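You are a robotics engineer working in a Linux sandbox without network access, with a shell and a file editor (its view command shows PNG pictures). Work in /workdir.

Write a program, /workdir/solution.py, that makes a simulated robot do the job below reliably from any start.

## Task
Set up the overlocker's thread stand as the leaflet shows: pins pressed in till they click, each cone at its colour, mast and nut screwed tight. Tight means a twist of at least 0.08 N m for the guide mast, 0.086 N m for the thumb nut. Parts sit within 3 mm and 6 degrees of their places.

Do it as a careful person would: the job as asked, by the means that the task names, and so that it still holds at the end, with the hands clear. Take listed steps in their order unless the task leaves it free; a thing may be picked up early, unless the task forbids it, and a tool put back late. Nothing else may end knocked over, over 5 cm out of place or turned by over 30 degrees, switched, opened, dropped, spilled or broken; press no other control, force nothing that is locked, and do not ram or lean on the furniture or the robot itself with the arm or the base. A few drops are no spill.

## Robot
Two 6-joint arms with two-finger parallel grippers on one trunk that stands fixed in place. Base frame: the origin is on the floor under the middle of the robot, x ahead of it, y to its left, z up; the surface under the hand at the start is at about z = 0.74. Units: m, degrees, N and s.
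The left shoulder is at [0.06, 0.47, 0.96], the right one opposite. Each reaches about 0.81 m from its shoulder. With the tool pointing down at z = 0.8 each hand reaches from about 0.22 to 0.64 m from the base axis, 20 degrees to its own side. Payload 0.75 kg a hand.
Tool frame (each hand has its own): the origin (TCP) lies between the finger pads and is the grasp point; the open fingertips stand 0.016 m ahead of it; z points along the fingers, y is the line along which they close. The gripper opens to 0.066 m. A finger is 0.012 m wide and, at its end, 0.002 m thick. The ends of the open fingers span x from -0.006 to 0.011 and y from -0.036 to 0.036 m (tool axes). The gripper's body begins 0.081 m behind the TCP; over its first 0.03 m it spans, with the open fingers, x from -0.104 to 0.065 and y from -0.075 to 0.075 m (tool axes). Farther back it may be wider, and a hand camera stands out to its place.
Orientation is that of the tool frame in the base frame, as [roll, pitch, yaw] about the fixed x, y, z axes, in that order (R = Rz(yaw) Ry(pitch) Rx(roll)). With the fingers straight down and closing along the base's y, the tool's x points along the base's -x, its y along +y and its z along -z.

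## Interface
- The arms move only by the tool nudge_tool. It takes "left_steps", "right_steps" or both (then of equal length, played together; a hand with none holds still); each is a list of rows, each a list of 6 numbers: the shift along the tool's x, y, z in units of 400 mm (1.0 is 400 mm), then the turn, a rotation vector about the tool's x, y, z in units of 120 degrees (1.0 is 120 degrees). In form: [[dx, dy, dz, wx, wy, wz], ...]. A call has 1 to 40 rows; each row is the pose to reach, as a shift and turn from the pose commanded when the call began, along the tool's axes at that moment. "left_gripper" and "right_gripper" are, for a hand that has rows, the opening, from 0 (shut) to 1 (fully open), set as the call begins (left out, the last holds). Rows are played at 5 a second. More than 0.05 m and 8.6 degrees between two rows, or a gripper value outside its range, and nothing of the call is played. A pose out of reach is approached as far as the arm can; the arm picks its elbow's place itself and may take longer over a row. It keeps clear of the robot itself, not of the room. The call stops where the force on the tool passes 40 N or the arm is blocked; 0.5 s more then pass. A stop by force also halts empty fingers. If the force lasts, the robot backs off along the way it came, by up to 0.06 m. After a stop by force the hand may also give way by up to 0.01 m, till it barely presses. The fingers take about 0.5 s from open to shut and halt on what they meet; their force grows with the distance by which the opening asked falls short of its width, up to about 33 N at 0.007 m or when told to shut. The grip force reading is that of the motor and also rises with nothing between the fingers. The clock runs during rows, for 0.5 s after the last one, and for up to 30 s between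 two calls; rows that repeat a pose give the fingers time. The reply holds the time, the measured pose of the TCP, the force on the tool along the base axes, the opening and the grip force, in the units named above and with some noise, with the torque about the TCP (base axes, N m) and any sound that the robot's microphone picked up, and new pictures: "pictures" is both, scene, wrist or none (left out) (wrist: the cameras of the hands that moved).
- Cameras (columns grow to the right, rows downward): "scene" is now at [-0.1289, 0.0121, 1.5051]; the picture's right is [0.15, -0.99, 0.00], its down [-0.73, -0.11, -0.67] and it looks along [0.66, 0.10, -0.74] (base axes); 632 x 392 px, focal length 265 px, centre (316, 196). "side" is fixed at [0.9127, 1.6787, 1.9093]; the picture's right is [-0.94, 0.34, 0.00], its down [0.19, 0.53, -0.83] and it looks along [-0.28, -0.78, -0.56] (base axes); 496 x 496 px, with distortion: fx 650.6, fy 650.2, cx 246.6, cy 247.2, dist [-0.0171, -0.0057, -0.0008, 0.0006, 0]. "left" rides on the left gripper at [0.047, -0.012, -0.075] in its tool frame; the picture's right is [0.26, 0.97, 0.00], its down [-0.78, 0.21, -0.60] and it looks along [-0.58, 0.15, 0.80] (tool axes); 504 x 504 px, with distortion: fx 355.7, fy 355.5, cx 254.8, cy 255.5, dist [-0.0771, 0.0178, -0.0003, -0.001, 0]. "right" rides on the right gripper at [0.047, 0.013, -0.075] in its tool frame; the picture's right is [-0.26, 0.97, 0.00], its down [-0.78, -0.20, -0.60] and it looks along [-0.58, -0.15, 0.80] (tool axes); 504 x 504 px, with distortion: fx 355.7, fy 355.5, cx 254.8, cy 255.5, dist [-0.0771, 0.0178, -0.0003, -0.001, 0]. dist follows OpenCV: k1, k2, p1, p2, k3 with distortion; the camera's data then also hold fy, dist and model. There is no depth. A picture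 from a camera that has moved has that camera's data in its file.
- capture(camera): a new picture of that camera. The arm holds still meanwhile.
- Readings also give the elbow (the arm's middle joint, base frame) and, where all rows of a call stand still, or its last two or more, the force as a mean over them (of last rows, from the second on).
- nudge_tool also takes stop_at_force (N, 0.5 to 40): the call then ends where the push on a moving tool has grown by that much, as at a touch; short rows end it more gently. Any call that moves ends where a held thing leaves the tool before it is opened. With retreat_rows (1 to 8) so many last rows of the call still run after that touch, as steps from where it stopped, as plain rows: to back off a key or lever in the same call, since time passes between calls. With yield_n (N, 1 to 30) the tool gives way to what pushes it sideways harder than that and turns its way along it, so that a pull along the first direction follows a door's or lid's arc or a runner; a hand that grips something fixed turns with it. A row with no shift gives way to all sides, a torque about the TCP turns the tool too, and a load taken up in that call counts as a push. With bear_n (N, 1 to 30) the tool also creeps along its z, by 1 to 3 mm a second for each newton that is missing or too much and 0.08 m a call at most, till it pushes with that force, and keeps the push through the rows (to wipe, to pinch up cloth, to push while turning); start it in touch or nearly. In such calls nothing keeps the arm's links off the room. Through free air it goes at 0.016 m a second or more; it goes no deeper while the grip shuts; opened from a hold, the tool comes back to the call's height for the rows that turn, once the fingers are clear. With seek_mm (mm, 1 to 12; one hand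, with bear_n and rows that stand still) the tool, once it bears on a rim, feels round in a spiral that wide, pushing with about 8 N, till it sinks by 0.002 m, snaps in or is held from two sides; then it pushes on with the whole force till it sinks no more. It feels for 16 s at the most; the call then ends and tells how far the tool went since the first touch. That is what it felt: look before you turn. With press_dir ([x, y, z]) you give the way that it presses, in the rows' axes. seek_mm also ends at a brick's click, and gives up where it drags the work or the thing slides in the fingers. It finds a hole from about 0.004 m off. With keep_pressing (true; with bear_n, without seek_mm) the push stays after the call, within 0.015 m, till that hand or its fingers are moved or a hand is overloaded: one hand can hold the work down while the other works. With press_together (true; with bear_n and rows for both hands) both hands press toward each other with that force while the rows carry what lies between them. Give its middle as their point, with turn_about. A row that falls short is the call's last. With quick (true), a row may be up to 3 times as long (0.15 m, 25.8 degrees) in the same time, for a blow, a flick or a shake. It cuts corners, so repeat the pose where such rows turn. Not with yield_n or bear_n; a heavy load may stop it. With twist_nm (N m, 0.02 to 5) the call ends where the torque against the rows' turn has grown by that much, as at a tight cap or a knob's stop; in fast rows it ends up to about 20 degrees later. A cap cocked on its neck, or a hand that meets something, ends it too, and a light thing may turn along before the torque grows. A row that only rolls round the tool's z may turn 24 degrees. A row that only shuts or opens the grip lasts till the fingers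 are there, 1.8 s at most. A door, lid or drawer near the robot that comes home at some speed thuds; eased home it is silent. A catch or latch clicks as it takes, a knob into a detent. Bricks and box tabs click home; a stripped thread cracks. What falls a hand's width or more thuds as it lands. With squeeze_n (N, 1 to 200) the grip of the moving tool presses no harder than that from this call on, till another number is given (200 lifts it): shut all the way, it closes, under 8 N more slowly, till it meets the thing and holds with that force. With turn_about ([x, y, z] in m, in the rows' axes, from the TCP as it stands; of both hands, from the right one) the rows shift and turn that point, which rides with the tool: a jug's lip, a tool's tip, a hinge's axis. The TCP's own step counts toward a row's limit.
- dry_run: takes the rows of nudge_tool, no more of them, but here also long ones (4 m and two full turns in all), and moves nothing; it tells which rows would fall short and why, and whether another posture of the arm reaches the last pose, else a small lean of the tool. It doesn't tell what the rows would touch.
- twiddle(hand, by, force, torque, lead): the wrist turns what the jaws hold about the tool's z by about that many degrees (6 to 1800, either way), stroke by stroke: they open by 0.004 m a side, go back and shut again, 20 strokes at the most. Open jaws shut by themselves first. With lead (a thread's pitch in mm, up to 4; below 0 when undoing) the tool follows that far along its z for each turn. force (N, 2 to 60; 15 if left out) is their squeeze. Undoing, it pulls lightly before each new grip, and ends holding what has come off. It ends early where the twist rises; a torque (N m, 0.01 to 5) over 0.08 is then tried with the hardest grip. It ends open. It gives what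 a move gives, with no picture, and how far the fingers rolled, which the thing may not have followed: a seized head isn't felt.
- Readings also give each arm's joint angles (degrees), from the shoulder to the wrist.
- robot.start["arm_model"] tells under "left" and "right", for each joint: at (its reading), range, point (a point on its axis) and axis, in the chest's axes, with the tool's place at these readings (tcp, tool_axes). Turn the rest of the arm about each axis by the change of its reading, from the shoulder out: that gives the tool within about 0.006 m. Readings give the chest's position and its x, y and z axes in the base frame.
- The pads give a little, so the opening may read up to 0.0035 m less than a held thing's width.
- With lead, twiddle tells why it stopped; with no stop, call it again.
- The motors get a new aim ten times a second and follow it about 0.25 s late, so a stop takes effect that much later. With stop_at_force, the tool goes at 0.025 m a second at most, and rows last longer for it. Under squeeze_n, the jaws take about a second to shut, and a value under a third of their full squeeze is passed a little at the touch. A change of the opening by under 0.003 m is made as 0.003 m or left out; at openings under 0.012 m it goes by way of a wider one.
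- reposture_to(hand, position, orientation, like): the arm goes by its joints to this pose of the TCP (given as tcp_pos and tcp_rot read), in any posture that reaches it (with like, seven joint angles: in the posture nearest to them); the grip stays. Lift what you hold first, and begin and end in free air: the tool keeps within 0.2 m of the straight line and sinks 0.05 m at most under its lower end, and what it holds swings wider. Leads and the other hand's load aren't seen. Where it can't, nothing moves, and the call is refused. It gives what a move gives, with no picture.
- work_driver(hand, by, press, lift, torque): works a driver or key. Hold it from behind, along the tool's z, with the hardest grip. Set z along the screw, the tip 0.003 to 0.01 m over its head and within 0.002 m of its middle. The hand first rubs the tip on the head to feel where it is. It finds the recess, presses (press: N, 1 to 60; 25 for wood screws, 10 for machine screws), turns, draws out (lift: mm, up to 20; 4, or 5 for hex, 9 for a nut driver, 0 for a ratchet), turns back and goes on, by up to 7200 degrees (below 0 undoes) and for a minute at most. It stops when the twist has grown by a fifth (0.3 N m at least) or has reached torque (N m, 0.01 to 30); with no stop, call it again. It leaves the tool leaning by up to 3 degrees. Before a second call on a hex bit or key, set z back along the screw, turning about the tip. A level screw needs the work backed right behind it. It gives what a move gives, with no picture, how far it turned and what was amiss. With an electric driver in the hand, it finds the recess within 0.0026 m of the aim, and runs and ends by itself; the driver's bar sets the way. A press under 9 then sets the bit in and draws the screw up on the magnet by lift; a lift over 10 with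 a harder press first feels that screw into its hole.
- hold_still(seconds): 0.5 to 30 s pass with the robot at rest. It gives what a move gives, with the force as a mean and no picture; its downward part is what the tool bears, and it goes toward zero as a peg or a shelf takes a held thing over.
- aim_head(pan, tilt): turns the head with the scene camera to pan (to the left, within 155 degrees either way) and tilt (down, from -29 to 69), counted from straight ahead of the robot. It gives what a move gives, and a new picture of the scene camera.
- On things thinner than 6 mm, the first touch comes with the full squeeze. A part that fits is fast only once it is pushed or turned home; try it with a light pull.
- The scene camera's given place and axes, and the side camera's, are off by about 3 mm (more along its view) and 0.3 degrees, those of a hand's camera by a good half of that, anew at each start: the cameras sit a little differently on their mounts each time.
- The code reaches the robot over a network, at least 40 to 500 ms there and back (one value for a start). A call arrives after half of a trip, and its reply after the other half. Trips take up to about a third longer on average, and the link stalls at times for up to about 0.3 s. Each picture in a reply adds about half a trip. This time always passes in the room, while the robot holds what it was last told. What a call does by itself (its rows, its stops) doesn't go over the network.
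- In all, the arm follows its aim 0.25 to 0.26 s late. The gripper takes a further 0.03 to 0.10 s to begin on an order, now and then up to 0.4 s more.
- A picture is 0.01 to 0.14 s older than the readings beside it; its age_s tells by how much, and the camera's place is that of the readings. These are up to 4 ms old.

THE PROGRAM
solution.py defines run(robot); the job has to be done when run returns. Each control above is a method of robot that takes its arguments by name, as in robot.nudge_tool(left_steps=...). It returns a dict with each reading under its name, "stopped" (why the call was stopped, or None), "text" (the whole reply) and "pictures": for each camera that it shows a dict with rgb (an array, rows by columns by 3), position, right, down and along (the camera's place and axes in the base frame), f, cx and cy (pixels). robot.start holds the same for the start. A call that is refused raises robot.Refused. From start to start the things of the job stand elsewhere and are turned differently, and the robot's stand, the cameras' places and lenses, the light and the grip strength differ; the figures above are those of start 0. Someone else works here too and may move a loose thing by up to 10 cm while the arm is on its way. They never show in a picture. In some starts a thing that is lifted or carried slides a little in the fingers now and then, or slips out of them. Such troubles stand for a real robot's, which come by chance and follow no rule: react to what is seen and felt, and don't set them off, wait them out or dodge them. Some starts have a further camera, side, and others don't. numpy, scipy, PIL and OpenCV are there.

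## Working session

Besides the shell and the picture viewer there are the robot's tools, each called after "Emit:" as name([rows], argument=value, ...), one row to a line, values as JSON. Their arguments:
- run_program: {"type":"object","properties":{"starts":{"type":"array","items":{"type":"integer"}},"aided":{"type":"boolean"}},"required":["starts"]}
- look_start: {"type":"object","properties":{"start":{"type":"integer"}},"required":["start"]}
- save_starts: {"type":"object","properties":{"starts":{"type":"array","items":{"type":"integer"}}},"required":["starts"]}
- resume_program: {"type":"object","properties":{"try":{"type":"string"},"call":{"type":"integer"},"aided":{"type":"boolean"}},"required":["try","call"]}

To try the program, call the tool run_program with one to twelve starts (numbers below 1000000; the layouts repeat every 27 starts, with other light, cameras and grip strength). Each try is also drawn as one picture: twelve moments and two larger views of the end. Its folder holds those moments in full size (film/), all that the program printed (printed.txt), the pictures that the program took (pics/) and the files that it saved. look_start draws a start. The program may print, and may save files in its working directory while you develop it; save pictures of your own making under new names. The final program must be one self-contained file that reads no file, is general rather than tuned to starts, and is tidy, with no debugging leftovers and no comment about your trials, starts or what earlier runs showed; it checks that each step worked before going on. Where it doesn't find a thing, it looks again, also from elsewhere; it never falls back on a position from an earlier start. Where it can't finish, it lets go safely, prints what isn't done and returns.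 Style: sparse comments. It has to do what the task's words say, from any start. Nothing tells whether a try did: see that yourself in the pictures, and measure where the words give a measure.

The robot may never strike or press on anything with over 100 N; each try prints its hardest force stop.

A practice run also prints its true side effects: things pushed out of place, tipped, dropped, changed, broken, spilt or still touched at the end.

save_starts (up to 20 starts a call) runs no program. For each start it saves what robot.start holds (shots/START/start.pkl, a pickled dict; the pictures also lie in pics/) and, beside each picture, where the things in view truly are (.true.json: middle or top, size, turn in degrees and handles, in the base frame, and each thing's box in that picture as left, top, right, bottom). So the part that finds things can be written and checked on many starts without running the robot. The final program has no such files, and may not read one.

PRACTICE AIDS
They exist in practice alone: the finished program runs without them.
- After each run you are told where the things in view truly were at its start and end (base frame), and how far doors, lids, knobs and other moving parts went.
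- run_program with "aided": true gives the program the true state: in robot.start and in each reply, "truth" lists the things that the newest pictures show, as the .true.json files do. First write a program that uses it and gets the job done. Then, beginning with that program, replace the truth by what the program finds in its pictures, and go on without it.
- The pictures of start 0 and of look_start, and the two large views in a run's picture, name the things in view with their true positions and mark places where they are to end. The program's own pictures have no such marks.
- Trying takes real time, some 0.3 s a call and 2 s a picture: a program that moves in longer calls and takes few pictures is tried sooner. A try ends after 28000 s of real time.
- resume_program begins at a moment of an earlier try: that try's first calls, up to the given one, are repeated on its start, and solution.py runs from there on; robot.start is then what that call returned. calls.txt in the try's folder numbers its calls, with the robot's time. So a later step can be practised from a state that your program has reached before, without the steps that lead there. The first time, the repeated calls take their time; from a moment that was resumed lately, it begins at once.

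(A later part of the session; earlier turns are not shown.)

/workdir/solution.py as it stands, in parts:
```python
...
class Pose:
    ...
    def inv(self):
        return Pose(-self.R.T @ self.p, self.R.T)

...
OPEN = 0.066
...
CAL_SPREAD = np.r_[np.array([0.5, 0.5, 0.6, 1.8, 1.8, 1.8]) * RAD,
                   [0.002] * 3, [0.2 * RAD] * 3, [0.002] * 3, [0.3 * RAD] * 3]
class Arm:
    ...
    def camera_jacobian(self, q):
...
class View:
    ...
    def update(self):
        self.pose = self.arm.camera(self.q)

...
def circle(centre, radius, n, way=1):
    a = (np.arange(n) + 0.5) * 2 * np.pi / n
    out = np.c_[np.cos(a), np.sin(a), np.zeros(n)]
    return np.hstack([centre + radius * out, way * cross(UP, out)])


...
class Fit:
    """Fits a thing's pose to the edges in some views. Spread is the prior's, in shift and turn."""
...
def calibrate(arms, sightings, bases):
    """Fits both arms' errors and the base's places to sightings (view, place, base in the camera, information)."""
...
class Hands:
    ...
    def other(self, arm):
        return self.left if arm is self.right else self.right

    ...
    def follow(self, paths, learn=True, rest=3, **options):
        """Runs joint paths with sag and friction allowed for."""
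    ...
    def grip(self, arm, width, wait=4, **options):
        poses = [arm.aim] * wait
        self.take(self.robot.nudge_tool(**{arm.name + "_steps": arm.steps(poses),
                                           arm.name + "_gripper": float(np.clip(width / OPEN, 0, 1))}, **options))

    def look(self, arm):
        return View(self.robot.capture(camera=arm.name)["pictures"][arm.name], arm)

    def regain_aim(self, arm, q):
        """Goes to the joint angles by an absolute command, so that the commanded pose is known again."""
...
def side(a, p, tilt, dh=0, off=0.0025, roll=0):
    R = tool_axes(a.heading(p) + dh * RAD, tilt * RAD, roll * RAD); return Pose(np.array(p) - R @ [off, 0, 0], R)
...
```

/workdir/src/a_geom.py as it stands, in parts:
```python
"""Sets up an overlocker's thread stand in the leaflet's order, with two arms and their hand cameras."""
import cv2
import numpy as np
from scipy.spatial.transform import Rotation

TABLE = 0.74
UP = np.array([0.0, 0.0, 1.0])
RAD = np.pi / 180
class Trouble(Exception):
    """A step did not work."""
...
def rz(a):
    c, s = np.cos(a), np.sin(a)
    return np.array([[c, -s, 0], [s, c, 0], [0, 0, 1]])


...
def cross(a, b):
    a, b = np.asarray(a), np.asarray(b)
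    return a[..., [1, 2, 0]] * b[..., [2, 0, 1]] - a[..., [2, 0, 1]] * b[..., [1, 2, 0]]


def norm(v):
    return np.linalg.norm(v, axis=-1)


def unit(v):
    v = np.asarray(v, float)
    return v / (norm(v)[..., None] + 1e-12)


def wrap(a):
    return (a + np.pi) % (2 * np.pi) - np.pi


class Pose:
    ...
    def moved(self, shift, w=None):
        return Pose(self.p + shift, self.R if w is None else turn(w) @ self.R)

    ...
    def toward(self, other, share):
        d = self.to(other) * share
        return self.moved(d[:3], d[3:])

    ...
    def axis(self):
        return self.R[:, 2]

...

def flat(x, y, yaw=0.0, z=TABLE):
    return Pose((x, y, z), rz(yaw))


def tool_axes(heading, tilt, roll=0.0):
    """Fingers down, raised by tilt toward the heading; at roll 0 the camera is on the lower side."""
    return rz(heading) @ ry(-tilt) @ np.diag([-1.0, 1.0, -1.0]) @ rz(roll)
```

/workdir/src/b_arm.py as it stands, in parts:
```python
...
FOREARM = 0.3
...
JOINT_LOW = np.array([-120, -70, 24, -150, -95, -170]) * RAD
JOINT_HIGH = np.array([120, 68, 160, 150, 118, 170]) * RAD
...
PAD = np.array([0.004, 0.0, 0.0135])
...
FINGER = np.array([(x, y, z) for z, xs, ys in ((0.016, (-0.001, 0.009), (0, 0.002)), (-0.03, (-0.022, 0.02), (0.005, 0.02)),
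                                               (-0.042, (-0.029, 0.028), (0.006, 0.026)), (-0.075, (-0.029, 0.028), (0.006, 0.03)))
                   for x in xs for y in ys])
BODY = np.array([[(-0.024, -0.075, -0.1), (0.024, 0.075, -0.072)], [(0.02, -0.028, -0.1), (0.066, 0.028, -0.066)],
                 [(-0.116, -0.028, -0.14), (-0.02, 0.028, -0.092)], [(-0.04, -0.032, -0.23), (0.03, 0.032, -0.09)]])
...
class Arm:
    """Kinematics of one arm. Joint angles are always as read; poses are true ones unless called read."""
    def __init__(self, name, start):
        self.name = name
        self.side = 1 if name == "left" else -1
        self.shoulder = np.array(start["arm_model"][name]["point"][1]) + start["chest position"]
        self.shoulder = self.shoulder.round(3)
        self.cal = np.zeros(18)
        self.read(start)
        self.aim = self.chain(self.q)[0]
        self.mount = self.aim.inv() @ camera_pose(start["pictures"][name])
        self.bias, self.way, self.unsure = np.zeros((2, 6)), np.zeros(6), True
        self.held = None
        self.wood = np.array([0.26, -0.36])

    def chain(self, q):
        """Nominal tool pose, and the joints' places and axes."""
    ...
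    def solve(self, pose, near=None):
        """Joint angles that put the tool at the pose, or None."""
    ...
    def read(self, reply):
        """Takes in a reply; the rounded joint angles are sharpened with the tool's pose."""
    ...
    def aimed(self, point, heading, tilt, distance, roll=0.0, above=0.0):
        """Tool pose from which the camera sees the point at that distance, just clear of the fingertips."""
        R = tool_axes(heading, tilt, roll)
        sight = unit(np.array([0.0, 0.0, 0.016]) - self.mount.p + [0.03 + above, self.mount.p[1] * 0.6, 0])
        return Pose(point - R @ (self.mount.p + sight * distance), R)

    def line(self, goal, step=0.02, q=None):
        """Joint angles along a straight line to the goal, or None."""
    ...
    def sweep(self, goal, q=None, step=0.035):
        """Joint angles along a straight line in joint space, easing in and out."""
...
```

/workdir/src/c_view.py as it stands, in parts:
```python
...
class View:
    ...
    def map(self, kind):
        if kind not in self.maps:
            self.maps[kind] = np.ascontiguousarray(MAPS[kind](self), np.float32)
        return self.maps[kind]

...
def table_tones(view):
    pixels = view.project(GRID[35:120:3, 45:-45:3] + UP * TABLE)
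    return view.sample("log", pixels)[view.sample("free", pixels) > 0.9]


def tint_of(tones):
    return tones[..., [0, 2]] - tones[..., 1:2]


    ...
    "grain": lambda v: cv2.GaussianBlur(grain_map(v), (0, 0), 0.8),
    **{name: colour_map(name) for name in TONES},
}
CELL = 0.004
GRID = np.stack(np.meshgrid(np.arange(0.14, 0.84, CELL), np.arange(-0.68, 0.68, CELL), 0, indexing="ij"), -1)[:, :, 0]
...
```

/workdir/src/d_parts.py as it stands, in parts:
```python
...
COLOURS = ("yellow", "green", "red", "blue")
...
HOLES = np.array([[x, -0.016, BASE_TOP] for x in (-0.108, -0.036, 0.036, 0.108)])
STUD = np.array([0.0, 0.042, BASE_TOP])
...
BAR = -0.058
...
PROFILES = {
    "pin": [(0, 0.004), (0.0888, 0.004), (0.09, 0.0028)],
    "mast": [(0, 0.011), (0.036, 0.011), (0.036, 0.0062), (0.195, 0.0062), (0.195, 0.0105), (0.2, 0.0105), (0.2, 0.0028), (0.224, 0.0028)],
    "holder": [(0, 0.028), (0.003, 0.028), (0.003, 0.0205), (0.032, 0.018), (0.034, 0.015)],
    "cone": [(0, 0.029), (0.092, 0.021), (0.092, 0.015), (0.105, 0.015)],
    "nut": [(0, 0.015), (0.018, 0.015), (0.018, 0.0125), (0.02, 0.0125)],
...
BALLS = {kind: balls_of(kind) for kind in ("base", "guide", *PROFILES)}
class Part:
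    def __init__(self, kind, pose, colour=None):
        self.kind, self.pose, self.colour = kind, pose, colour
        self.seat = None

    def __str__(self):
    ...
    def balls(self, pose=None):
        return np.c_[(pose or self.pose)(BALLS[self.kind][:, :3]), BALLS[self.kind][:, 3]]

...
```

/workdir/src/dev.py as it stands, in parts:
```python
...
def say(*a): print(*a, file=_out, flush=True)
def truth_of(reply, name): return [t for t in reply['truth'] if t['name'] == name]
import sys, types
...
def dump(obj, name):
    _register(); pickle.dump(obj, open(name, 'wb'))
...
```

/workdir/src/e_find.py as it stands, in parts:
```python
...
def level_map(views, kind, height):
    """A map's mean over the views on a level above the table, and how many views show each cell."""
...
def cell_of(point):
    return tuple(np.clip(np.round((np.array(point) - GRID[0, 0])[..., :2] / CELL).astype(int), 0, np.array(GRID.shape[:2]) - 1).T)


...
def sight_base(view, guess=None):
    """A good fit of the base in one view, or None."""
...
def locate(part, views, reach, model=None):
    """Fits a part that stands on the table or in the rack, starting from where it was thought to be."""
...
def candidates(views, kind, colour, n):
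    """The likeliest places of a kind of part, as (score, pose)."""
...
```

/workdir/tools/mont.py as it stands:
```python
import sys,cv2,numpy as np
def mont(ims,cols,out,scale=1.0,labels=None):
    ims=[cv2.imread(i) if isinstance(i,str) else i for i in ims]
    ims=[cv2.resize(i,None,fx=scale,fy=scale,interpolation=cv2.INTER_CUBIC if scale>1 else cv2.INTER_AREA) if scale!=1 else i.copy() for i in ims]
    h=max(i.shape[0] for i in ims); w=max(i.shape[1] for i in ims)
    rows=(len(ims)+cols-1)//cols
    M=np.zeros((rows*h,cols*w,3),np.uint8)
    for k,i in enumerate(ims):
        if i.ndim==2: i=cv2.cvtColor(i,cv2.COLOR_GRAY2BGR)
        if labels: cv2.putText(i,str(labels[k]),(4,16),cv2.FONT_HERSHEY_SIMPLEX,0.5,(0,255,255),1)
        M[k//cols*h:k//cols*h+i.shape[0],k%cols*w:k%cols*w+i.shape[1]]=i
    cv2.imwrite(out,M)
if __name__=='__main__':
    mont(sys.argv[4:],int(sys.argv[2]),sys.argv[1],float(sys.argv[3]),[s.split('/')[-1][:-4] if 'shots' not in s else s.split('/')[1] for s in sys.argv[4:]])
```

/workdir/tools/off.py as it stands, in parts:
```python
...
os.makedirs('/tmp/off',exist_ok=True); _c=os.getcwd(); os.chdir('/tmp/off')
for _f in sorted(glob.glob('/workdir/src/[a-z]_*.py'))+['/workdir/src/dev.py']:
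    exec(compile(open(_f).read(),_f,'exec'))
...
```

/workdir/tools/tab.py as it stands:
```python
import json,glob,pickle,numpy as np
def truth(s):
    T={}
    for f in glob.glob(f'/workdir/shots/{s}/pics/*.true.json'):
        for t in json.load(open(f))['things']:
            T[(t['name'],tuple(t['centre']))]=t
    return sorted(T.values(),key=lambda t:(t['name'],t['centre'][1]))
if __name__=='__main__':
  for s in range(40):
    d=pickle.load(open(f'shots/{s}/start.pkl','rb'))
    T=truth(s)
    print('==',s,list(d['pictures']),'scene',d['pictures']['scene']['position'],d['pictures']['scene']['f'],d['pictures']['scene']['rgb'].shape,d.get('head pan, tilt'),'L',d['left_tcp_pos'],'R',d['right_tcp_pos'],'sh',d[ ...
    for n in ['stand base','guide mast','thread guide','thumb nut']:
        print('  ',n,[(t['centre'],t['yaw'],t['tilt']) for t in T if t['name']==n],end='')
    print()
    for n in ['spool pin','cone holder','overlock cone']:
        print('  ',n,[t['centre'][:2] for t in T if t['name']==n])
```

View /workdir/v/a.png

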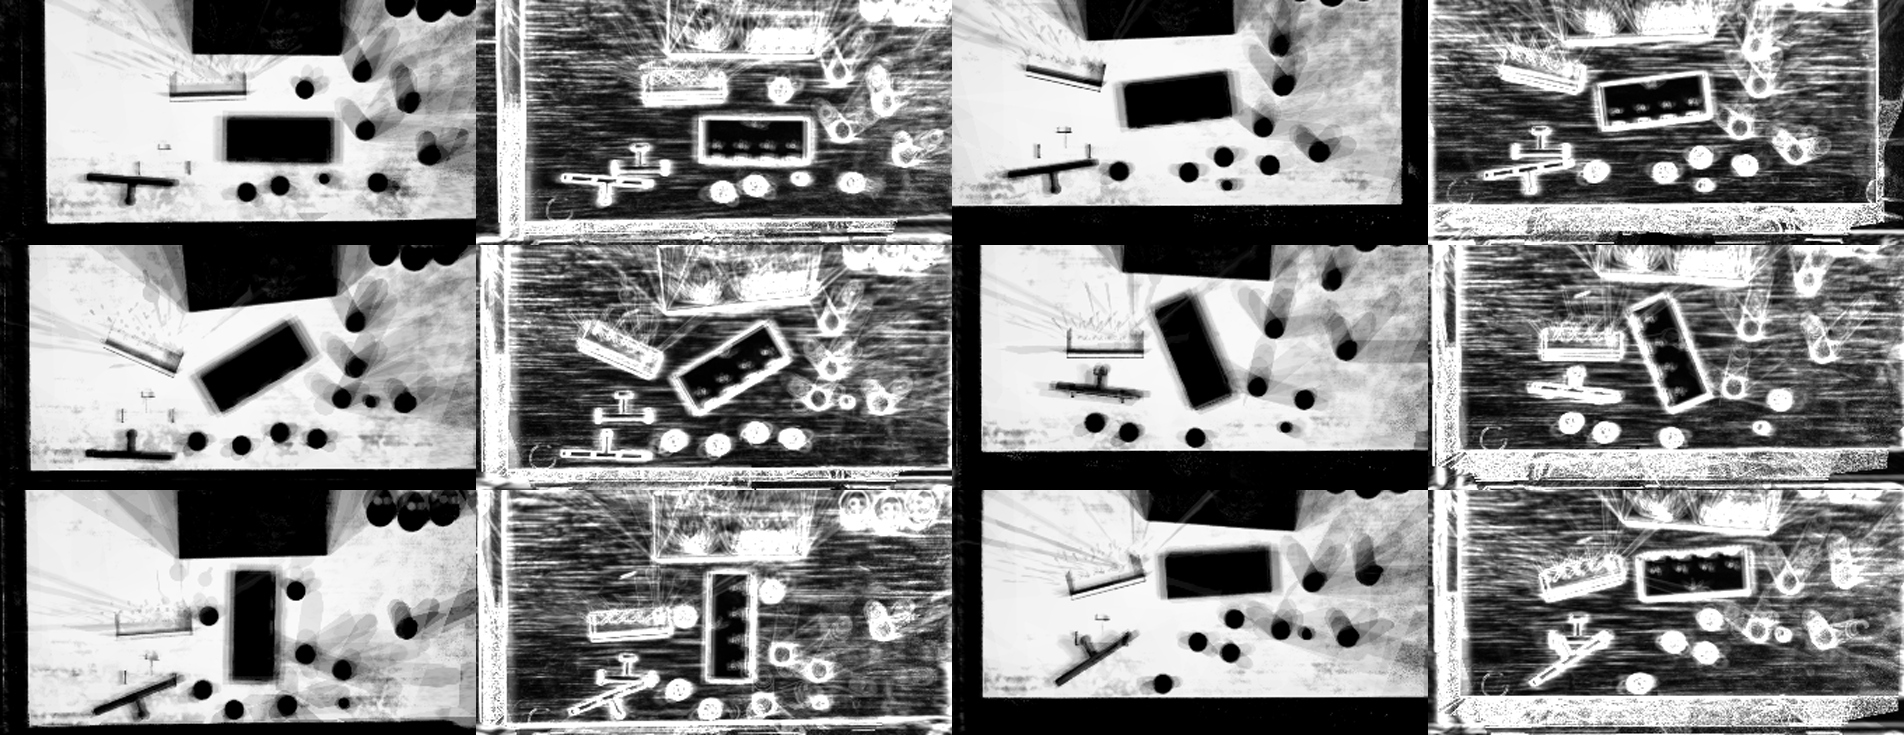

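```bash
cd /workdir; git init -q 2>/dev/null; cat > .gitignore <<'EOF'
runs
shots
pics
v
start0
EOF
git mv -k src/f_hands.py src/g_hands.py 2>/dev/null; [ -f src/f_hands.py ] && mv src/f_hands.py src/g_hands.py
python3 - <<'EOF'
s=open('src/a_geom.py').read()
s=s.replace("from scipy.spatial.transform import Rotation","from scipy.spatial import ConvexHull\nfrom scipy.spatial.transform import Rotation")
s=s.replace('''def flat(x, y''','''def placed(pose, balls):
    return np.c_[pose(balls[:, :3]), balls[:, 3]]


def flat(x, y''')
s=s.replace('''    a, b = np.asarray(a), np.asarray(b)
    return a[''','''    a, b = np.asarray(a), np.asarray(b)
    return a[''')
open('src/a_geom.py','w').write(s)
s=open('src/d_parts.py').read()
s=s.replace("return np.c_[(pose or self.pose)(BALLS[self.kind][:, :3]), BALLS[self.kind][:, 3]]","return placed(pose or self.pose, BALLS[self.kind])")
open('src/d_parts.py','w').write(s)
s=open('src/c_view.py').read()
s=s.replace('''    **{name: colour_map''','''    "busy": lambda v: norm(v.map("grain")) > 0.5,
    **{name: colour_map''')
open('src/c_view.py','w').write(s)
s=open('src/b_arm.py').read()
s=s.replace("        self.held = None\n","        self.held = self.hold = None\n")
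open('src/b_arm.py','w').write(s)
EOF
cat > src/f_plan.py <<'EOF'
# ---------------------------------------------------------------- planning

FINGER_PLANES = np.unique(ConvexHull(FINGER).equations.round(6), axis=0)
BODY_CORNERS = np.array([[box[i, 0], box[j, 1], box[k, 2]] for box in BODY for i, j, k in np.ndindex(2, 2, 2)])
HAND_BALLS = np.array([(0, y, -0.086, 0.03) for y in np.linspace(-0.06, 0.06, 5)] + [(0.04, 0, -0.083, 0.036)]
                      + [(x, 0, -0.116, 0.036) for x in (-0.09, -0.05)] + [(0, 0, z, 0.042) for z in (-0.13, -0.17, -0.21)])
FINGER_BALLS = np.array([(0.004, 0.002, 0.008, 0.009), (0.002, 0.006, -0.01, 0.016), (0, 0.014, -0.04, 0.03)])


def arm_balls(arm):
    tool, (_, _, elbow, wrist, _, _) = arm.pose(), arm.chain(arm.q)[1]
    fingers = [(FINGER_BALLS + [0, arm.opening / 2, 0, 0]) * [1, side, 1, 1] for side in (1, -1)]
    links = np.vstack([np.linspace(wrist, elbow, 8), np.linspace(elbow, arm.shoulder, 6)])
    return np.vstack([placed(tool, np.vstack([HAND_BALLS, *fingers])), np.c_[links, np.full(len(links), 0.05)]])


def strain(q):
    """The cost of a posture: near full stretch, a straight wrist and the joints' ends, the arm obeys badly."""
    margin = np.minimum(q - JOINT_LOW, JOINT_HIGH - q)[[0, 1, 3, 4, 5]]
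    short = np.r_[(62 * RAD - q[2]) / (10 * RAD), (30 * RAD - q[4]) / (8 * RAD), (10 * RAD - margin) / (5 * RAD), q[2] / (8 * RAD) - 17]
    return (np.maximum(short, 0) ** 2).sum() + (q[3] / (60 * RAD)) ** 2 + (q[5] / (200 * RAD)) ** 2


class Space:
    """The room an arm has: balls to keep clear of, and balls that only its fingers may touch."""

    def __init__(self, arm, balls, touch=np.zeros((0, 4))):
        self.arm, self.balls = arm, np.vstack([balls, touch])
        self.firm = np.arange(len(self.balls)) < len(balls)

    def gap(self, q, opening, load=None):
        """The least distance of the hand, the forearm or a load's balls from anything. The fingers' counts double."""
        tool, (elbow, wrist) = self.arm.pose(q), self.arm.chain(q)[1][2:4]
        points, radii = self.balls[:, :3], self.balls[:, 3]
        along = np.clip((points - wrist) @ (elbow - wrist) / FOREARM ** 2, 0, 1)
        gaps = [(norm(points - wrist - along[:, None] * (elbow - wrist)) - radii).min() - 0.042]
        p = (points - tool.p) @ tool.R
        near = norm(p + Z[:3] * 0.08) < 0.23 + radii
        if near.any():
            p, r = p[near], radii[near]
            outside = np.maximum(np.abs(p[:, None] - BODY.mean(1)) - (BODY[:, 1] - BODY[:, 0]) / 2, 0)
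            p[:, 1] = np.abs(p[:, 1]) - opening / 2
            finger = (p @ FINGER_PLANES[:, :3].T + FINGER_PLANES[:, 3]).max(1) - r
            gaps += [(norm(outside).min(1) - r).min(), 2 * finger[self.firm[near]].min(initial=1)]
        lowest = (FINGER @ tool.R[2] * [[1]]).min() - abs(tool.R[2, 1]) * (opening / 2 + 0.004)
        gaps += [tool(BODY_CORNERS)[:, 2].min() - TABLE, 3 * (tool.p[2] + lowest - TABLE)]
        if load is not None:
            load = placed(tool, load[::len(load) // 40 + 1])
            near = self.firm & (norm(points - load[:, :3].mean(0)) < 0.18 + radii)
            apart = norm(load[:, None, :3] - points[near]) - load[:, 3:] - radii[near]
            gaps += [apart.min(initial=1), (load[:, 2] - load[:, 3]).min() - TABLE]
        return min(gaps)

    def cost(self, poses, opening, near=None):
        """How awkward it is to take these poses one after another; infinite if it can't be done."""
        joints = []
        for pose in poses:
            joints.append(near := self.arm.solve(pose, near))
            if near is None:
                return np.inf
        gap = min(self.gap(q, opening) for q in joints)
        return max(map(strain, joints)) + (max(0.025 - gap, 0) / 0.008) ** 2 if gap > 0.004 else np.inf

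    def route(self, goal, opening, load=None):
        """A joint path to the goal pose that keeps clear. With a load the hand keeps its tilt on the way."""
        arm, rng = self.arm, np.random.default_rng(0)
        start, end = arm.pose(), arm.solve(goal)
        if end is None:
            raise Trouble("a place is out of reach")
        ends = [min(0.8 * g, g - 0.002) for g in (self.gap(q, opening, load) for q in (arm.q, end))]

        def through(vias):
            path = [arm.q]
            for pose in [*vias, goal]:
                q = arm.solve(pose)
                leg = None if q is None else arm.sweep(q, path[-1]) if load is None else arm.line(pose, 0.025, path[-1])
                if leg is None:
                    return None
                path += leg
            halves = np.array([q for a, b in zip(path, path[1:]) for q in ((a + b) / 2, b)])
            walked = np.cumsum(np.abs(np.diff(np.vstack([arm.q, halves]), axis=0)) @ [0.4, 0.4, 0.3, 0.15, 0.15, 0.08])
            need = np.minimum(0.03, np.minimum(ends[0] + 0.1 * walked, ends[1] + 0.1 * (walked[-1] - walked)))
            clear = all(self.gap(halves[k], opening, load) >= need[k] for k in rng.permutation(len(halves)))
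            return path[1:] if clear else None

        def aside(pose, size):
            back = unit((arm.shoulder - pose.p) * [1, 1, 0])
            return pose.moved(size * (UP * rng.uniform(0, 1) + back * rng.uniform(-0.2, 0.8) + cross(UP, back) * rng.uniform(-0.5, 0.5)))

        paths = [through([])]
        for k in range(0 if paths[0] else 400):
            size = 0.08 + 0.3 * min(k / 100, 1)
            middle = start.toward(goal, rng.uniform(0.2, 0.8)) if k % 4 == 0 else arm.pose((arm.q + end) / 2)
            if load is not None:
                middle.R = rz(wrap(middle.yaw - start.yaw)) @ start.R
            paths.append(through([aside(middle, size)] if k % 4 == 0 else [aside(start, size), aside(goal, size)] if k % 4 < 3
                                 else [aside(start, size), aside(middle, size), aside(goal, size)]))
            if sum(p is not None for p in paths) >= 3:
                break
        if not any(paths):
            raise Trouble("there is no clear way")
        return min(filter(None, paths), key=len)

    def hidden(self, eye, points, balls):
        """The share of the points that the balls hide from the eye."""
        ways, to = unit(points - eye), balls[:, :3] - eye
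        along = ways @ to.T
        off = (to ** 2).sum(1) - along ** 2
        return ((off < (balls[:, 3] + 0.002) ** 2) & (along > 0) & (along < norm(points - eye)[:, None] - 0.008)).any(1).mean()

    def viewpoint(self, points, distance, opening, screens, other=None, pitch=45 * RAD):
        """A tool pose whose camera sees the points past the screens, if possible across the line from another eye."""
        arm, point, options = self.arm, points.mean(0), []
        for heading in arm.heading(point) + np.arange(-90, 91, 15) * RAD:
            for tilt in np.arange(-15, 46, 10) * RAD:
                for far in (1, 1.3, 1.7):
                    pose = arm.aimed(point, heading, tilt, distance * far)
                    q = arm.solve(pose)
                    if q is not None:
                        sight = unit(point - pose(arm.mount.p))
                        cost = 0.3 * strain(q) + 3 * (far - 1) + ((np.arcsin(-sight[2]) - pitch) / (20 * RAD)) ** 2 + 0.5 * np.abs(q - arm.q).max()
                        options.append((cost + (0 if other is None else 8 * (sight @ unit(point - other)) ** 2), q, pose))
        best = np.inf, None
        for cost, q, pose in sorted(options, key=lambda option: option[0]):
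            if cost < best[0] and self.gap(q, opening) > 0.03:
                cost += 12 * self.hidden(pose(arm.mount.p), points, screens)
                best = min(best, (cost, pose), key=lambda option: option[0])
        return best[1]


# For each kind: height of the grip, width there, opening before, squeeze, best tilt, lift off its place, way down to its seat.
Handling = namedtuple("Handling", "height width opening squeeze tilt lift drop")
HANDLING = {
    "mast": Handling(0.135, 0.0124, 0.036, 200, 45, 0.04, 0.014),
    "pin": Handling(0.074, 0.008, 0.024, 200, 35, 0.04, 0.012),
    "holder": Handling(0.021, 0.038, 0.058, 15, 15, 0.03, 0.078),
    "cone": Handling(0.076, 0.045, 0.066, 14, 25, 0.03, 0.078),
    "guide": Handling(0.006, 0.014, 0.034, 200, 0, 0.04, 0.024),
    "nut": Handling(0.012, 0.03, 0.05, 15, 0, 0.03, 0.012),
}
HEADINGS = np.arange(-180, 180, 12) * RAD
APPROACH = 0.045


def grips(kind):
    """Ways to hold a part, as (cost, tool pose in the part's axes)."""
    how = HANDLING[kind]
    spots = [(UP * how.height, 0.0, 0)]
    if kind == "guide":
        spots = [((0, -0.035, how.height), h * RAD, 0) for h in (90, -90)]
        spots += [((x, BAR, how.height), h * RAD, 2) for x in (-0.021, 0.021) for h in (0, 180)]
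    return [(extra + ((tilt - how.tilt) / 20) ** 2, Pose(point, tool_axes(heading, tilt * RAD)) @ Pose(-PAD))
            for point, heading, extra in spots for tilt in range(-35, 56, 5 if kind == "guide" else 10)]


def best_turn(space, kind, grip, pose, rise):
    """The cheapest tool pose for a grip on a part at the pose, which the hand also rises from."""
    best = np.inf, None
    for heading in (0,) if kind == "guide" else HEADINGS:
        tool = pose @ Pose(R=rz(heading)) @ grip
        poses = [tool, tool.moved(-tool.axis * APPROACH), tool.moved(UP * rise)]
        best = min(best, (space.cost(poses, HANDLING[kind].opening), tool), key=lambda option: option[0])
    return best
EOF
sed -i 's/^import cv2$/from collections import namedtuple\n\nimport cv2/' src/a_geom.py
sed -i 's/lowest = (FINGER @ tool.R\[2\] \* \[\[1\]\]).min()/lowest = (FINGER[:, ::2] @ tool.R[2, ::2]).min()/' src/f_plan.py
cat > /tmp/t12.py <<'EOF'
import sys; sys.path.insert(0,'/workdir/tools')
from off import *
import time
st=pickle.load(open('shots/0/start.pkl','rb')); L,R=[Arm(n,st) for n in('left','right')]
def ev(arm,kind,pose,obs,rise,tilts=None):
    sp=Space(arm,np.vstack([p.balls() for p in obs]),Part(kind,pose).balls()); o=[]
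    for c,g in grips(kind):
        t=np.arctan2(g.axis[0],-g.axis[2])/RAD
        if tilts and not tilts[0]<=t<=tilts[1]: continue
        k,tool=best_turn(sp,kind,g,pose,rise); o.append(k+c*.5)
    return min(o)
for yaw in (-90,0,90,180):
  for sx,sy in ((.40,.06),(.35,.02),(.46,.12),(.42,0),(.48,.05)):
    base=flat(sx,sy,yaw*RAD)@Pose(-STUD*[1,1,0]); B=Part('base',base); M=Part('mast',base@Pose(STUD))
    P=[Part('pin',base@Pose(h-UP*.012)) for h in HOLES]; Ho=[Part('holder',base@Pose(h)) for h in HOLES]; C=[Part('cone',base@Pose(h+UP*.003)) for h in HOLES]
    t0=time.time(); f=lambda a:' '.join('%4.1f'%min(x,99) for x in a)
    pins=[ev(L,'pin',P[k].pose,[B,M]+P[:k]+P[k+1:],.02,(24,56)) for k in range(4)]
    hol=[min(ev(a,'holder',Ho[k].pose,[B,M]+P[:k]+P[k+1:]+Ho[:k]+Ho[k+1:],.085) for a in (L,R)) for k in range(4)]
    cr=[ev(R,'cone',C[k].pose,[B,M]+C[:k]+C[k+1:],.085) for k in range(4)]
    cl=[ev(L,'cone',C[k].pose,[B,M]+C[:k]+C[k+1:],.085) for k in range(4)]
    g=ev(L,'guide',M.pose.moved(UP*.2),[B,M]+C,.03)
    print(yaw,sx,sy,'pins',f(pins),'| hold',f(hol),'| coneR',f(cr),'| coneL',f(cl),'| guide',f([g]),'| mast',f([ev(L,'mast',M.pose,[B],.02,(24,56))]),round(time.time()-t0))
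EOF
python3 /tmp/t12.py
```

```text
-90 0.4 0.06 pins  0.7  0.6  0.2  0.1 | hold  0.2  2.1  2.1  0.0 | coneR 14.2  6.0  0.7  0.0 | coneL  0.1  0.7  3.7  0.8 | guide  0.3 | mast  0.4 3
-90 0.35 0.02 pins  0.6  0.5  0.3  0.2 | hold  0.1  2.1  2.1  0.0 | coneR  4.8  3.9  0.7  0.1 | coneL  0.1  0.7  3.7  1.1 | guide  0.5 | mast  0.4 4
-90 0.46 0.12 pins  0.6  0.6  0.2  0.1 | hold  0.1  2.0  2.1  0.0 | coneR 99.0 99.0  5.6  0.0 | coneL  0.2  0.8  2.9  0.1 | guide  0.2 | mast  0.4 3
-90 0.42 0 pins  0.4  0.5  0.2  0.0 | hold  0.0  2.1  2.1  0.0 | coneR  5.9  4.1  0.7  0.1 | coneL  0.1  0.7  4.1  5.9 | guide  1.4 | mast  0.2 3
-90 0.48 0.05 pins  0.4  0.5  0.2  0.0 | hold  0.0  2.0  2.0  0.0 | coneR 99.0  7.6  1.1  0.0 | coneL  0.1  0.7  3.6  4.3 | guide  1.4 | mast  0.2 3
0 0.4 0.06 pins  0.2  0.4  3.6  1.4 | hold  0.0  2.0  2.0  1.8 | coneR  0.0  1.2  3.6  3.0 | coneL  0.0  1.0 99.0  2.9 | guide  0.9 | mast  0.4 3
0 0.35 0.02 pins  0.1  0.4  3.2  1.0 | hold  0.0  2.0  2.0  0.3 | coneR  0.2  0.8  3.5  0.7 | coneL  0.0  1.6 99.0  2.2 | guide  0.9 | mast  0.4 3
0 0.46 0.12 pins  0.3  0.4  2.2  1.5 | hold  0.0  1.7  4.0  3.6 | coneR  0.0  4.1  5.6 99.0 | coneL  0.0  0.7 99.0  5.6 | guide  1.0 | mast  0.4 2
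0 0.42 0 pins  0.1  0.4 10.2  4.4 | hold  0.0  2.0  2.1  1.1 | coneR  0.1  0.8  3.5  2.5 | coneL  0.0  5.9 99.0  8.0 | guide  2.4 | mast  0.2 2
0 0.48 0.05 pins  0.1  0.4  8.2 99.0 | hold  0.0  1.9  2.3  7.9 | coneR  0.0  1.4  4.6 12.5 | coneL  0.0  3.0 99.0 19.6 | guide  3.1 | mast  0.2 2
90 0.4 0.06 pins  1.8  2.1  0.4  0.3 | hold  0.0  6.5  2.0  0.0 | coneR  0.0  4.6 99.0 99.0 | coneL  5.5 99.0  0.7  0.0 | guide  1.0 | mast  0.4 2
90 0.35 0.02 pins  3.4  2.0  0.3  0.3 | hold  0.0  2.1  2.1  0.0 | coneR  0.0  0.9 99.0 99.0 | coneL  7.1 99.0  0.7  0.1 | guide  1.3 | mast  0.4 3
90 0.46 0.12 pins  1.4  3.8  0.4  0.2 | hold  0.6 99.0  2.0  0.0 | coneR  0.7 99.0 99.0 99.0 | coneL  3.1 99.0  0.8  0.0 | guide  0.9 | mast  0.4 2
90 0.42 0 pins 99.0  6.1  0.3  0.1 | hold  0.0  3.6  3.6  0.0 | coneR  0.0  1.7 99.0 99.0 | coneL 99.0 99.0  1.7  0.0 | guide  3.7 | mast  0.2 2
90 0.48 0.05 pins 99.0  8.2  0.4  0.1 | hold  0.2 23.1  5.7  0.0 | coneR  0.1 10.9 99.0 99.0 | coneL 19.6 99.0  3.0  0.0 | guide  3.1 | mast  0.2 1
180 0.4 0.06 pins  0.1  0.3  0.6  0.6 | hold  0.1  2.1  2.0  0.1 | coneR 99.0 99.0 12.3  0.2 | coneL  0.1  2.8  0.8  0.2 | guide  0.2 | mast  0.4 3
180 0.35 0.02 pins  0.1  0.3  0.6  0.5 | hold  0.1  2.1  2.0  0.0 | coneR  3.5 99.0  4.3  0.0 | coneL  0.1  2.3  0.8  0.2 | guide  0.2 | mast  0.4 3
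180 0.46 0.12 pins  0.1  0.2  0.6  0.6 | hold  0.6  2.1  2.1  0.2 | coneR 99.0 99.0 99.0  2.5 | coneL  0.5  3.7  0.7  0.1 | guide  0.2 | mast  0.4 3
180 0.42 0 pins  0.1  0.2  0.6  0.3 | hold  1.1  2.1  2.0  0.0 | coneR  8.0 99.0  5.9  0.0 | coneL  2.5  3.5  0.8  0.1 | guide  1.0 | mast  0.2 3
180 0.48 0.05 pins  0.0  0.2  0.5  0.4 | hold  2.4  2.0  2.0  0.0 | coneR 99.0 99.0 99.0  0.3 | coneL  4.3  3.6  0.7  0.1 | guide  1.4 | mast  0.2 2
```

```bash
cd /workdir; cat > build.sh <<'EOF'
#!/bin/bash
# no args: final (lines ending in #D stripped); args: dev build with experiment files
cd /workdir
if [ -z "$1" ]; then cat src/[a-z]_*.py | grep -v '#D$' > solution.py; else cat src/[a-z]_*.py src/dev.py "$@" > solution.py; fi
python3 -m py_compile solution.py && rm -rf __pycache__
EOF
cat > src/h_room.py <<'EOF'
# ---------------------------------------------------------------- knowing the table

SURVEY = np.array([[-19, -40, 115, 2, 86, -101], [-10, -39, 105, 1, 99, -99], [-6, -7, 97, 6, 108, -30],
                   [34, 9, 70, 15, 110, 19], [47, 13, 74, -13, 86, 62], [66, -23, 94, -7, 80, 114]]) * RAD
HOME = np.array([10, -35, 110, 0, 90, 0]) * RAD
KIT = [("mast", None, 1), ("pin", None, 4), ("holder", None, 4), *[("cone", c, 1) for c in COLOURS], ("guide", None, 1), ("nut", None, 1)]
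RADIUS = {kind: max(r for _, r in profile) for kind, profile in PROFILES.items()}


def depth_in(mask):
    return cv2.distanceTransform(mask.astype(np.uint8), cv2.DIST_L2, 5) * CELL


def off_base(pose, points):
    """Distance of points from the outline of the base at the pose."""
    return norm(np.maximum(np.abs(pose.inv()(points)[..., :2]) - [0.15, 0.06], 0))


class Room(Hands):
    """Knows where everything is, and moves the hands among it."""

    def __init__(self, robot):
        super().__init__(robot)
        self.base, self.parts = None, []
        self.fixed, self.clear = np.array([[0, 0, 0, 0.01]]), None
        self.sightings, self.places = [], []
        self.rng = np.random.default_rng(1)

    def loose(self, kind=None, colour=None):
        return [p for p in self.parts if p.seat is None and kind in (None, p.kind) and colour in (None, p.colour)]

    def seated(self, kind):
        return {p.slot: p for p in self.parts if p.seat is not None and p.kind == kind}

    def set_base(self, pose):
        self.base.pose = pose
        for part in self.parts:
            if part.seat is not None:
                part.pose = pose @ part.seat

    def balls(self, *without):
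        return np.vstack([self.fixed] + [p.balls() for p in [self.base, *self.parts] if p is not None and p not in without])

    def space(self, arm, touch=(), without=(), alone=False):
        balls = self.balls(arm.held, *touch, *without)
        if not alone:
            balls = np.vstack([balls, arm_balls(self.other(arm))])
        return Space(arm, balls, np.vstack([np.zeros((0, 4))] + [p.balls() for p in touch]))

    def move(self, arm, goal, opening=None, touch=()):
        """Goes round everything to a tool pose; the other arm makes room if need be."""
        width, q = max(arm.opening, opening or 0), arm.solve(goal)
        load = None if arm.held is None else arm.held.balls(arm.hold)
        if q is not None and Space(arm, arm_balls(self.other(arm))).apart(q, width) < 0.04:
            self.go_home(self.other(arm))
        try:
            path = self.space(arm, touch).route(goal, width, load)
        except Trouble:
            self.go_home(self.other(arm))
            path = self.space(arm, touch).route(goal, width, load)
        options = {} if opening is None else {arm.name + "_gripper": min(opening / OPEN, 1.0)}
        if self.follow({arm: path}, **options):
            raise Trouble("the arm was stopped on its way")

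    def go_home(self, arm):
        if arm.held is None and np.abs(arm.q - HOME).max() > 5 * RAD:
            if self.follow({arm: self.space(arm).route(arm.pose(HOME), arm.opening)}):
                raise Trouble("the arm was stopped on its way")

    def line(self, arm, goal, step=0.012, **options):
        path = arm.line(goal, step)
        if path is None:
            raise Trouble("a place is out of reach")
        return self.follow({arm: path}, **options)

    def look_from(self, postures):
        """Pictures from postures high over the table, each arm on its own side."""
        views = []
        for joints in zip(*postures.values()):
            if self.follow({arm: arm.sweep(q) for arm, q in zip(postures, joints)}):
                raise Trouble("the arm was stopped on its way")
            views += [self.look(arm) for arm in postures]
        return views

    def postures_over(self, arm, point, n):
        """High postures that look at the point, as unlike each other as calibration wants them."""
        options = []
        for _ in range(3000):
            x, y, heading, tilt, distance, roll = self.rng.uniform([-0.03, -0.03, -0.7, -0.2, 0.3, -1.6], [0.03, 0.03, 0.7, 0.95, 0.55, 1.6])
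            pose = arm.aimed(point + [x, y, 0.02], arm.heading(point) + heading, tilt, distance, roll)
            q, hand = arm.solve(pose), pose(HAND_BALLS[:, :3])
            if q is not None and strain(q) < 6 and abs(q[5]) < 2.2 and 1.03 < pose.p[2] < 1.16 and hand[:, 2].min() > 1.05 \
                    and min(pose.p[1] * arm.side, (hand[:, 1] * arm.side).min()) > 0.07:
                options.append((q, arm.camera_jacobian(q) / np.repeat([0.0005, 0.0015], 3)[:, None]))
            if len(options) > 120:
                break
        doubt, chosen = np.diag(CAL_SPREAD ** 2), []
        for _ in range(n if options else 0):
            q, J = max(options, key=lambda option: np.linalg.slogdet(np.eye(6) + option[1] @ doubt @ option[1].T)[1])
            doubt = np.linalg.inv(np.linalg.inv(doubt) + J.T @ J)
            chosen.append(q)
        return sorted(chosen, key=lambda q: abs(q[5] - arm.q[5])) or [HOME] * n

    def rise(self):
        for arm in self.arms:
            self.go_home(arm)
            if arm.held is None and arm.opening < OPEN - 0.002:
                self.grip(arm, OPEN, 1)

    def sight(self, views):
        """Finds the base in views taken since it last moved, and refines the calibration with them."""
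        known, guess, place = list(self.sightings), None, len(self.places)
        for _ in range(2):
            fits = [(view, guess and sight_base(view, guess) or sight_base(view)) for view in views]
            fits = [(view, fit) for view, fit in fits if fit]
            if not fits:
                return None
            guess = guess or flat(*fits[0][1].pose.p[:2], fits[0][1].pose.yaw)
            sightings = known + [(view, place, view.pose.inv() @ fit.pose, fit.info) for view, fit in fits]
            places, misses = calibrate(self.arms, sightings, self.places + [guess])
            guess = places[-1]
            for view in views:
                view.update()
        note("sight", [v.arm.name[0] for v, _ in fits], misses.round(1), guess.p * 1e3, guess.yaw / RAD)  #D
        return sightings, places

    def fix_base(self, views, guess, n):
        """Looks at the base until both hands have seen it often enough."""
        for attempt in range(5):
            point = guess if attempt % 2 == 0 and guess is not None else np.r_[self.rng.uniform([0.35, -0.12], [0.55, 0.12]), TABLE]
            views = views + self.look_from({arm: self.postures_over(arm, point, n) for arm in self.arms})
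            found = self.sight(views)
            if found:
                guess = found[1][-1].p
                if all(sum(v.arm is arm and place == len(self.places) for v, place, _, _ in found[0]) >= n for arm in self.arms):
                    self.sightings, self.places = found
                    self.base = self.base or Part("base", Pose())
                    self.set_base(self.places[-1])
                    return views
        raise Trouble("the base is not to be seen")

    def first_look(self):
        for arm in self.arms:
            self.regain_aim(arm, SURVEY[0])
        views = [self.look(arm) for arm in self.arms] + self.look_from({arm: SURVEY[1:] for arm in self.arms})
        for arm in self.arms:
            arm.wood = np.median(np.vstack([tint_of(table_tones(view)) for view in views if view.arm is arm]), 0)
        found = self.sight(views)
        views = self.fix_base(views, found and found[1][-1].p, 4)
        self.take_stock(views)
        self.map_table(views)

    def look_round(self):
        """Finds everything anew."""
        self.rise()
        views = self.look_from({arm: SURVEY for arm in self.arms})
        self.take_stock(self.fix_base(views, self.base.pose.p, 2))

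    def take_stock(self, views):
        self.parts = [p for p in self.parts if p.seat is not None or any(p is arm.held for arm in self.arms)]
        for kind, colour, n in KIT:
            found = []
            for score, pose in candidates(views, kind, colour, n + 4):
                part = Part(kind, pose, colour)
                fit = locate(part, views, 0.008)
                if fit and score + fit.share > (1.4 if kind == "guide" else 0.9):
                    part.pose = fit.pose
                    found.append((score + fit.share, part))
            for _, part in sorted(found, key=lambda f: -f[0]):
                alike = [p for p in self.parts if p.kind == kind or kind == "pin" and p.kind == "mast"]
                if sum((p.kind, p.colour) == (kind, colour) for p in self.parts) < n \
                        and all(norm((p.pose.p - part.pose.p)[:2]) > 0.025 for p in alike):
                    self.parts.append(part)
        note("stock", [(str(p), (p.pose.p[:2] * 1e3).round().tolist()) for p in self.loose()])  #D

    def map_table(self, views):
        """Works out where the table is clear, and what else stands on it."""
        taken = off_base(self.base.pose, GRID) < 0.014
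        for part in self.parts:
            if part.kind in ("holder", "cone", "nut"):
                taken |= norm((GRID - part.pose.p)[..., :2]) < RADIUS[part.kind] + (0.03 if part.kind == "cone" else 0.016)
        table = cv2.medianBlur((taken | (level_map(views, "wood", 0)[0] > 0.2)).astype(np.uint8), 5) > 0
        self.clear = table & (taken | (cv2.blur(level_map(views, "busy", 0.006)[0], (2, 2)) < 0.3))
        beyond = cv2.morphologyEx((~table & (GRID[..., 0] > 0.5) & (abs(GRID[..., 1]) < 0.55)).astype(np.uint8), cv2.MORPH_OPEN, np.ones((9, 9)))
        depth, cells = depth_in(beyond)[::5, ::8], GRID[::5, ::8]
        near = (depth > 0.008) & (depth < 0.12)
        fixed = [np.c_[cells[near] + (TABLE + 3 * (depth[near, None] - 0.014)) * UP, np.full(near.sum(), 0.022)]]
        for part in self.loose("mast") + self.loose("pin"):
            ring = circle(part.pose.p * [1, 1, 0] + UP * (TABLE + 0.014), 0.022, 8)[:, :3]
            fixed.append(np.c_[ring, np.full(8, 0.014)])
            self.clear &= norm((GRID - part.pose.p)[..., :2]) > 0.03
        self.fixed = np.vstack(fixed)

    def refresh_base(self, view):
        """Checks in one view that the base is where it was."""
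        fit = Fit(base_model, [view], self.base.pose, np.array([0.003, 0.003, 0.001, 0.002, 0.002, 0.02]), (8, 4, 2.5))
        return fit if fit.count > 30 and fit.share > 0.5 else None


def dragged(pose, shift, steps=8):
    """The poses that the base passes through when it is pulled by its stud."""
    poses, stud = [], STUD * [1, 1, 0]
    for _ in range(steps):
        arm = pose.R @ stud
        R = rz(cross(arm, shift / steps)[2] / 0.023) @ pose.R
        poses.append(pose := Pose(pose(stud) + shift / steps - R @ stud, R))
    return poses


def remoteness(pose, arms):
    """By how much the base at this pose is out of easy reach: of the left arm for the pins, of either for screwing."""
    stud, holes = pose(STUD)[:2], pose(HOLES)[:, :2]
    left, right = (arm.shoulder[:2] for arm in arms)
    way = unit(holes - left)
    behind = (((holes - stud) * way).sum(1) > 0) & (np.abs((holes - stud) @ [[0, 1], [-1, 0]] * way).sum(1) < 0.2)
    over = [min(norm(stud - left), norm(stud - right)) - 0.53, norm(stud - left) - 0.585, (norm(holes - left) + 0.02 * behind).max() - 0.68]
    return np.maximum(over, 0).sum()
EOF
python3 - <<'EOF'
s=open('/workdir/src/f_plan.py').read()
s=s.replace('''    def gap(self, q, opening, load=None):
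        """The least distance of the hand, the forearm or a load's balls from anything. The fingers' counts double."""
''','''    def gap(self, q, opening, load=None):
        """The least distance of the hand, the forearm or a load's balls from the table or anything on it."""
        tool = self.arm.pose(q)
        tips = tool.p[2] + (FINGER[:, ::2] @ tool.R[2, ::2]).min() - abs(tool.R[2, 1]) * (opening / 2 + 0.004)
        gaps = [self.apart(q, opening), tool(BODY_CORNERS)[:, 2].min() - TABLE, 3 * (tips - TABLE)]
        if load is not None:
            load = placed(tool, load[::len(load) // 40 + 1])
            near = self.balls[self.firm & (norm(self.balls[:, :3] - load[:, :3].mean(0)) < 0.18 + self.balls[:, 3])]
            gaps += [(norm(load[:, None, :3] - near[:, :3]) - load[:, 3:] - near[:, 3]).min(initial=1), (load[:, 2] - load[:, 3]).min() - TABLE]
        return min(gaps)

    def apart(self, q, opening):
        """The least distance of the hand or the forearm from the balls; the fingers' counts double."""
''')
i=s.index("        lowest = (FINGER"); j=s.index("        return min(gaps)\n\n    def cost")
s=s[:i]+s[j:]
open('/workdir/src/f_plan.py','w').write(s)
s=open('/workdir/src/d_parts.py').read()
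s=s.replace("        self.seat = None\n","        self.seat = self.slot = None\n")
open('/workdir/src/d_parts.py','w').write(s)
s=open('/workdir/src/dev.py').read()
s=s.replace("def truth_of","note = say\ndef truth_of")
open('/workdir/src/dev.py','w').write(s)
s=open('/workdir/src/h_room.py').read()
s=s.replace("behind = (((holes - stud) * way).sum(1) > 0) & (np.abs((holes - stud) @ [[0, 1], [-1, 0]] * way).sum(1) < 0.2)","behind = (unit(holes - stud) * way).sum(1) > 0.7")
open('/workdir/src/h_room.py','w').write(s)
EOF
cat > /tmp/t13.py <<'EOF'
import sys; sys.path.insert(0,'/workdir/tools')
from off import *
import off; off.note=lambda *a:None
ims=[]
for s in (0,1,2,3,8,9,10,11,13,15,19,20):
    arms,V,T,base=load(f'/tmp/cal{s}.pkl')
    class R_: start=pickle.load(open(f'shots/{s}/start.pkl','rb'))
    r=Room(R_); r.arms=arms; r.left,r.right=arms; r.base=Part('base',base)
    for a in arms: a.hold=None; a.q=HOME
    r.take_stock(V[:12]); n12=len(r.parts); r.take_stock(V); r.map_table(V); print(s,n12,len(r.parts),len(r.fixed))
    dump(r,f'/tmp/room{s}.pkl')
    im=np.dstack([r.clear*200]*3).astype(np.uint8)
    for b in r.balls(): cv2.circle(im,tuple(int(c) for c in cell_of(b[:3])[::-1]),0,(0,0,255),-1)
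    ims.append(im[::-1,::-1])
mont(ims,4,'v/a.png',1.4)
EOF
time python3 /tmp/t13.py
```

```text
0 15 15 119
1 15 15 123
2 14 15 88
3 15 15 84
8 15 15 104
9 15 15 99
10 15 15 112
11 15 15 136
13 15 15 83
15 15 15 149
19 15 15 96
20 15 15 127
real	2m11.333s
user	2m11.666s
sys	0m1.676s
```

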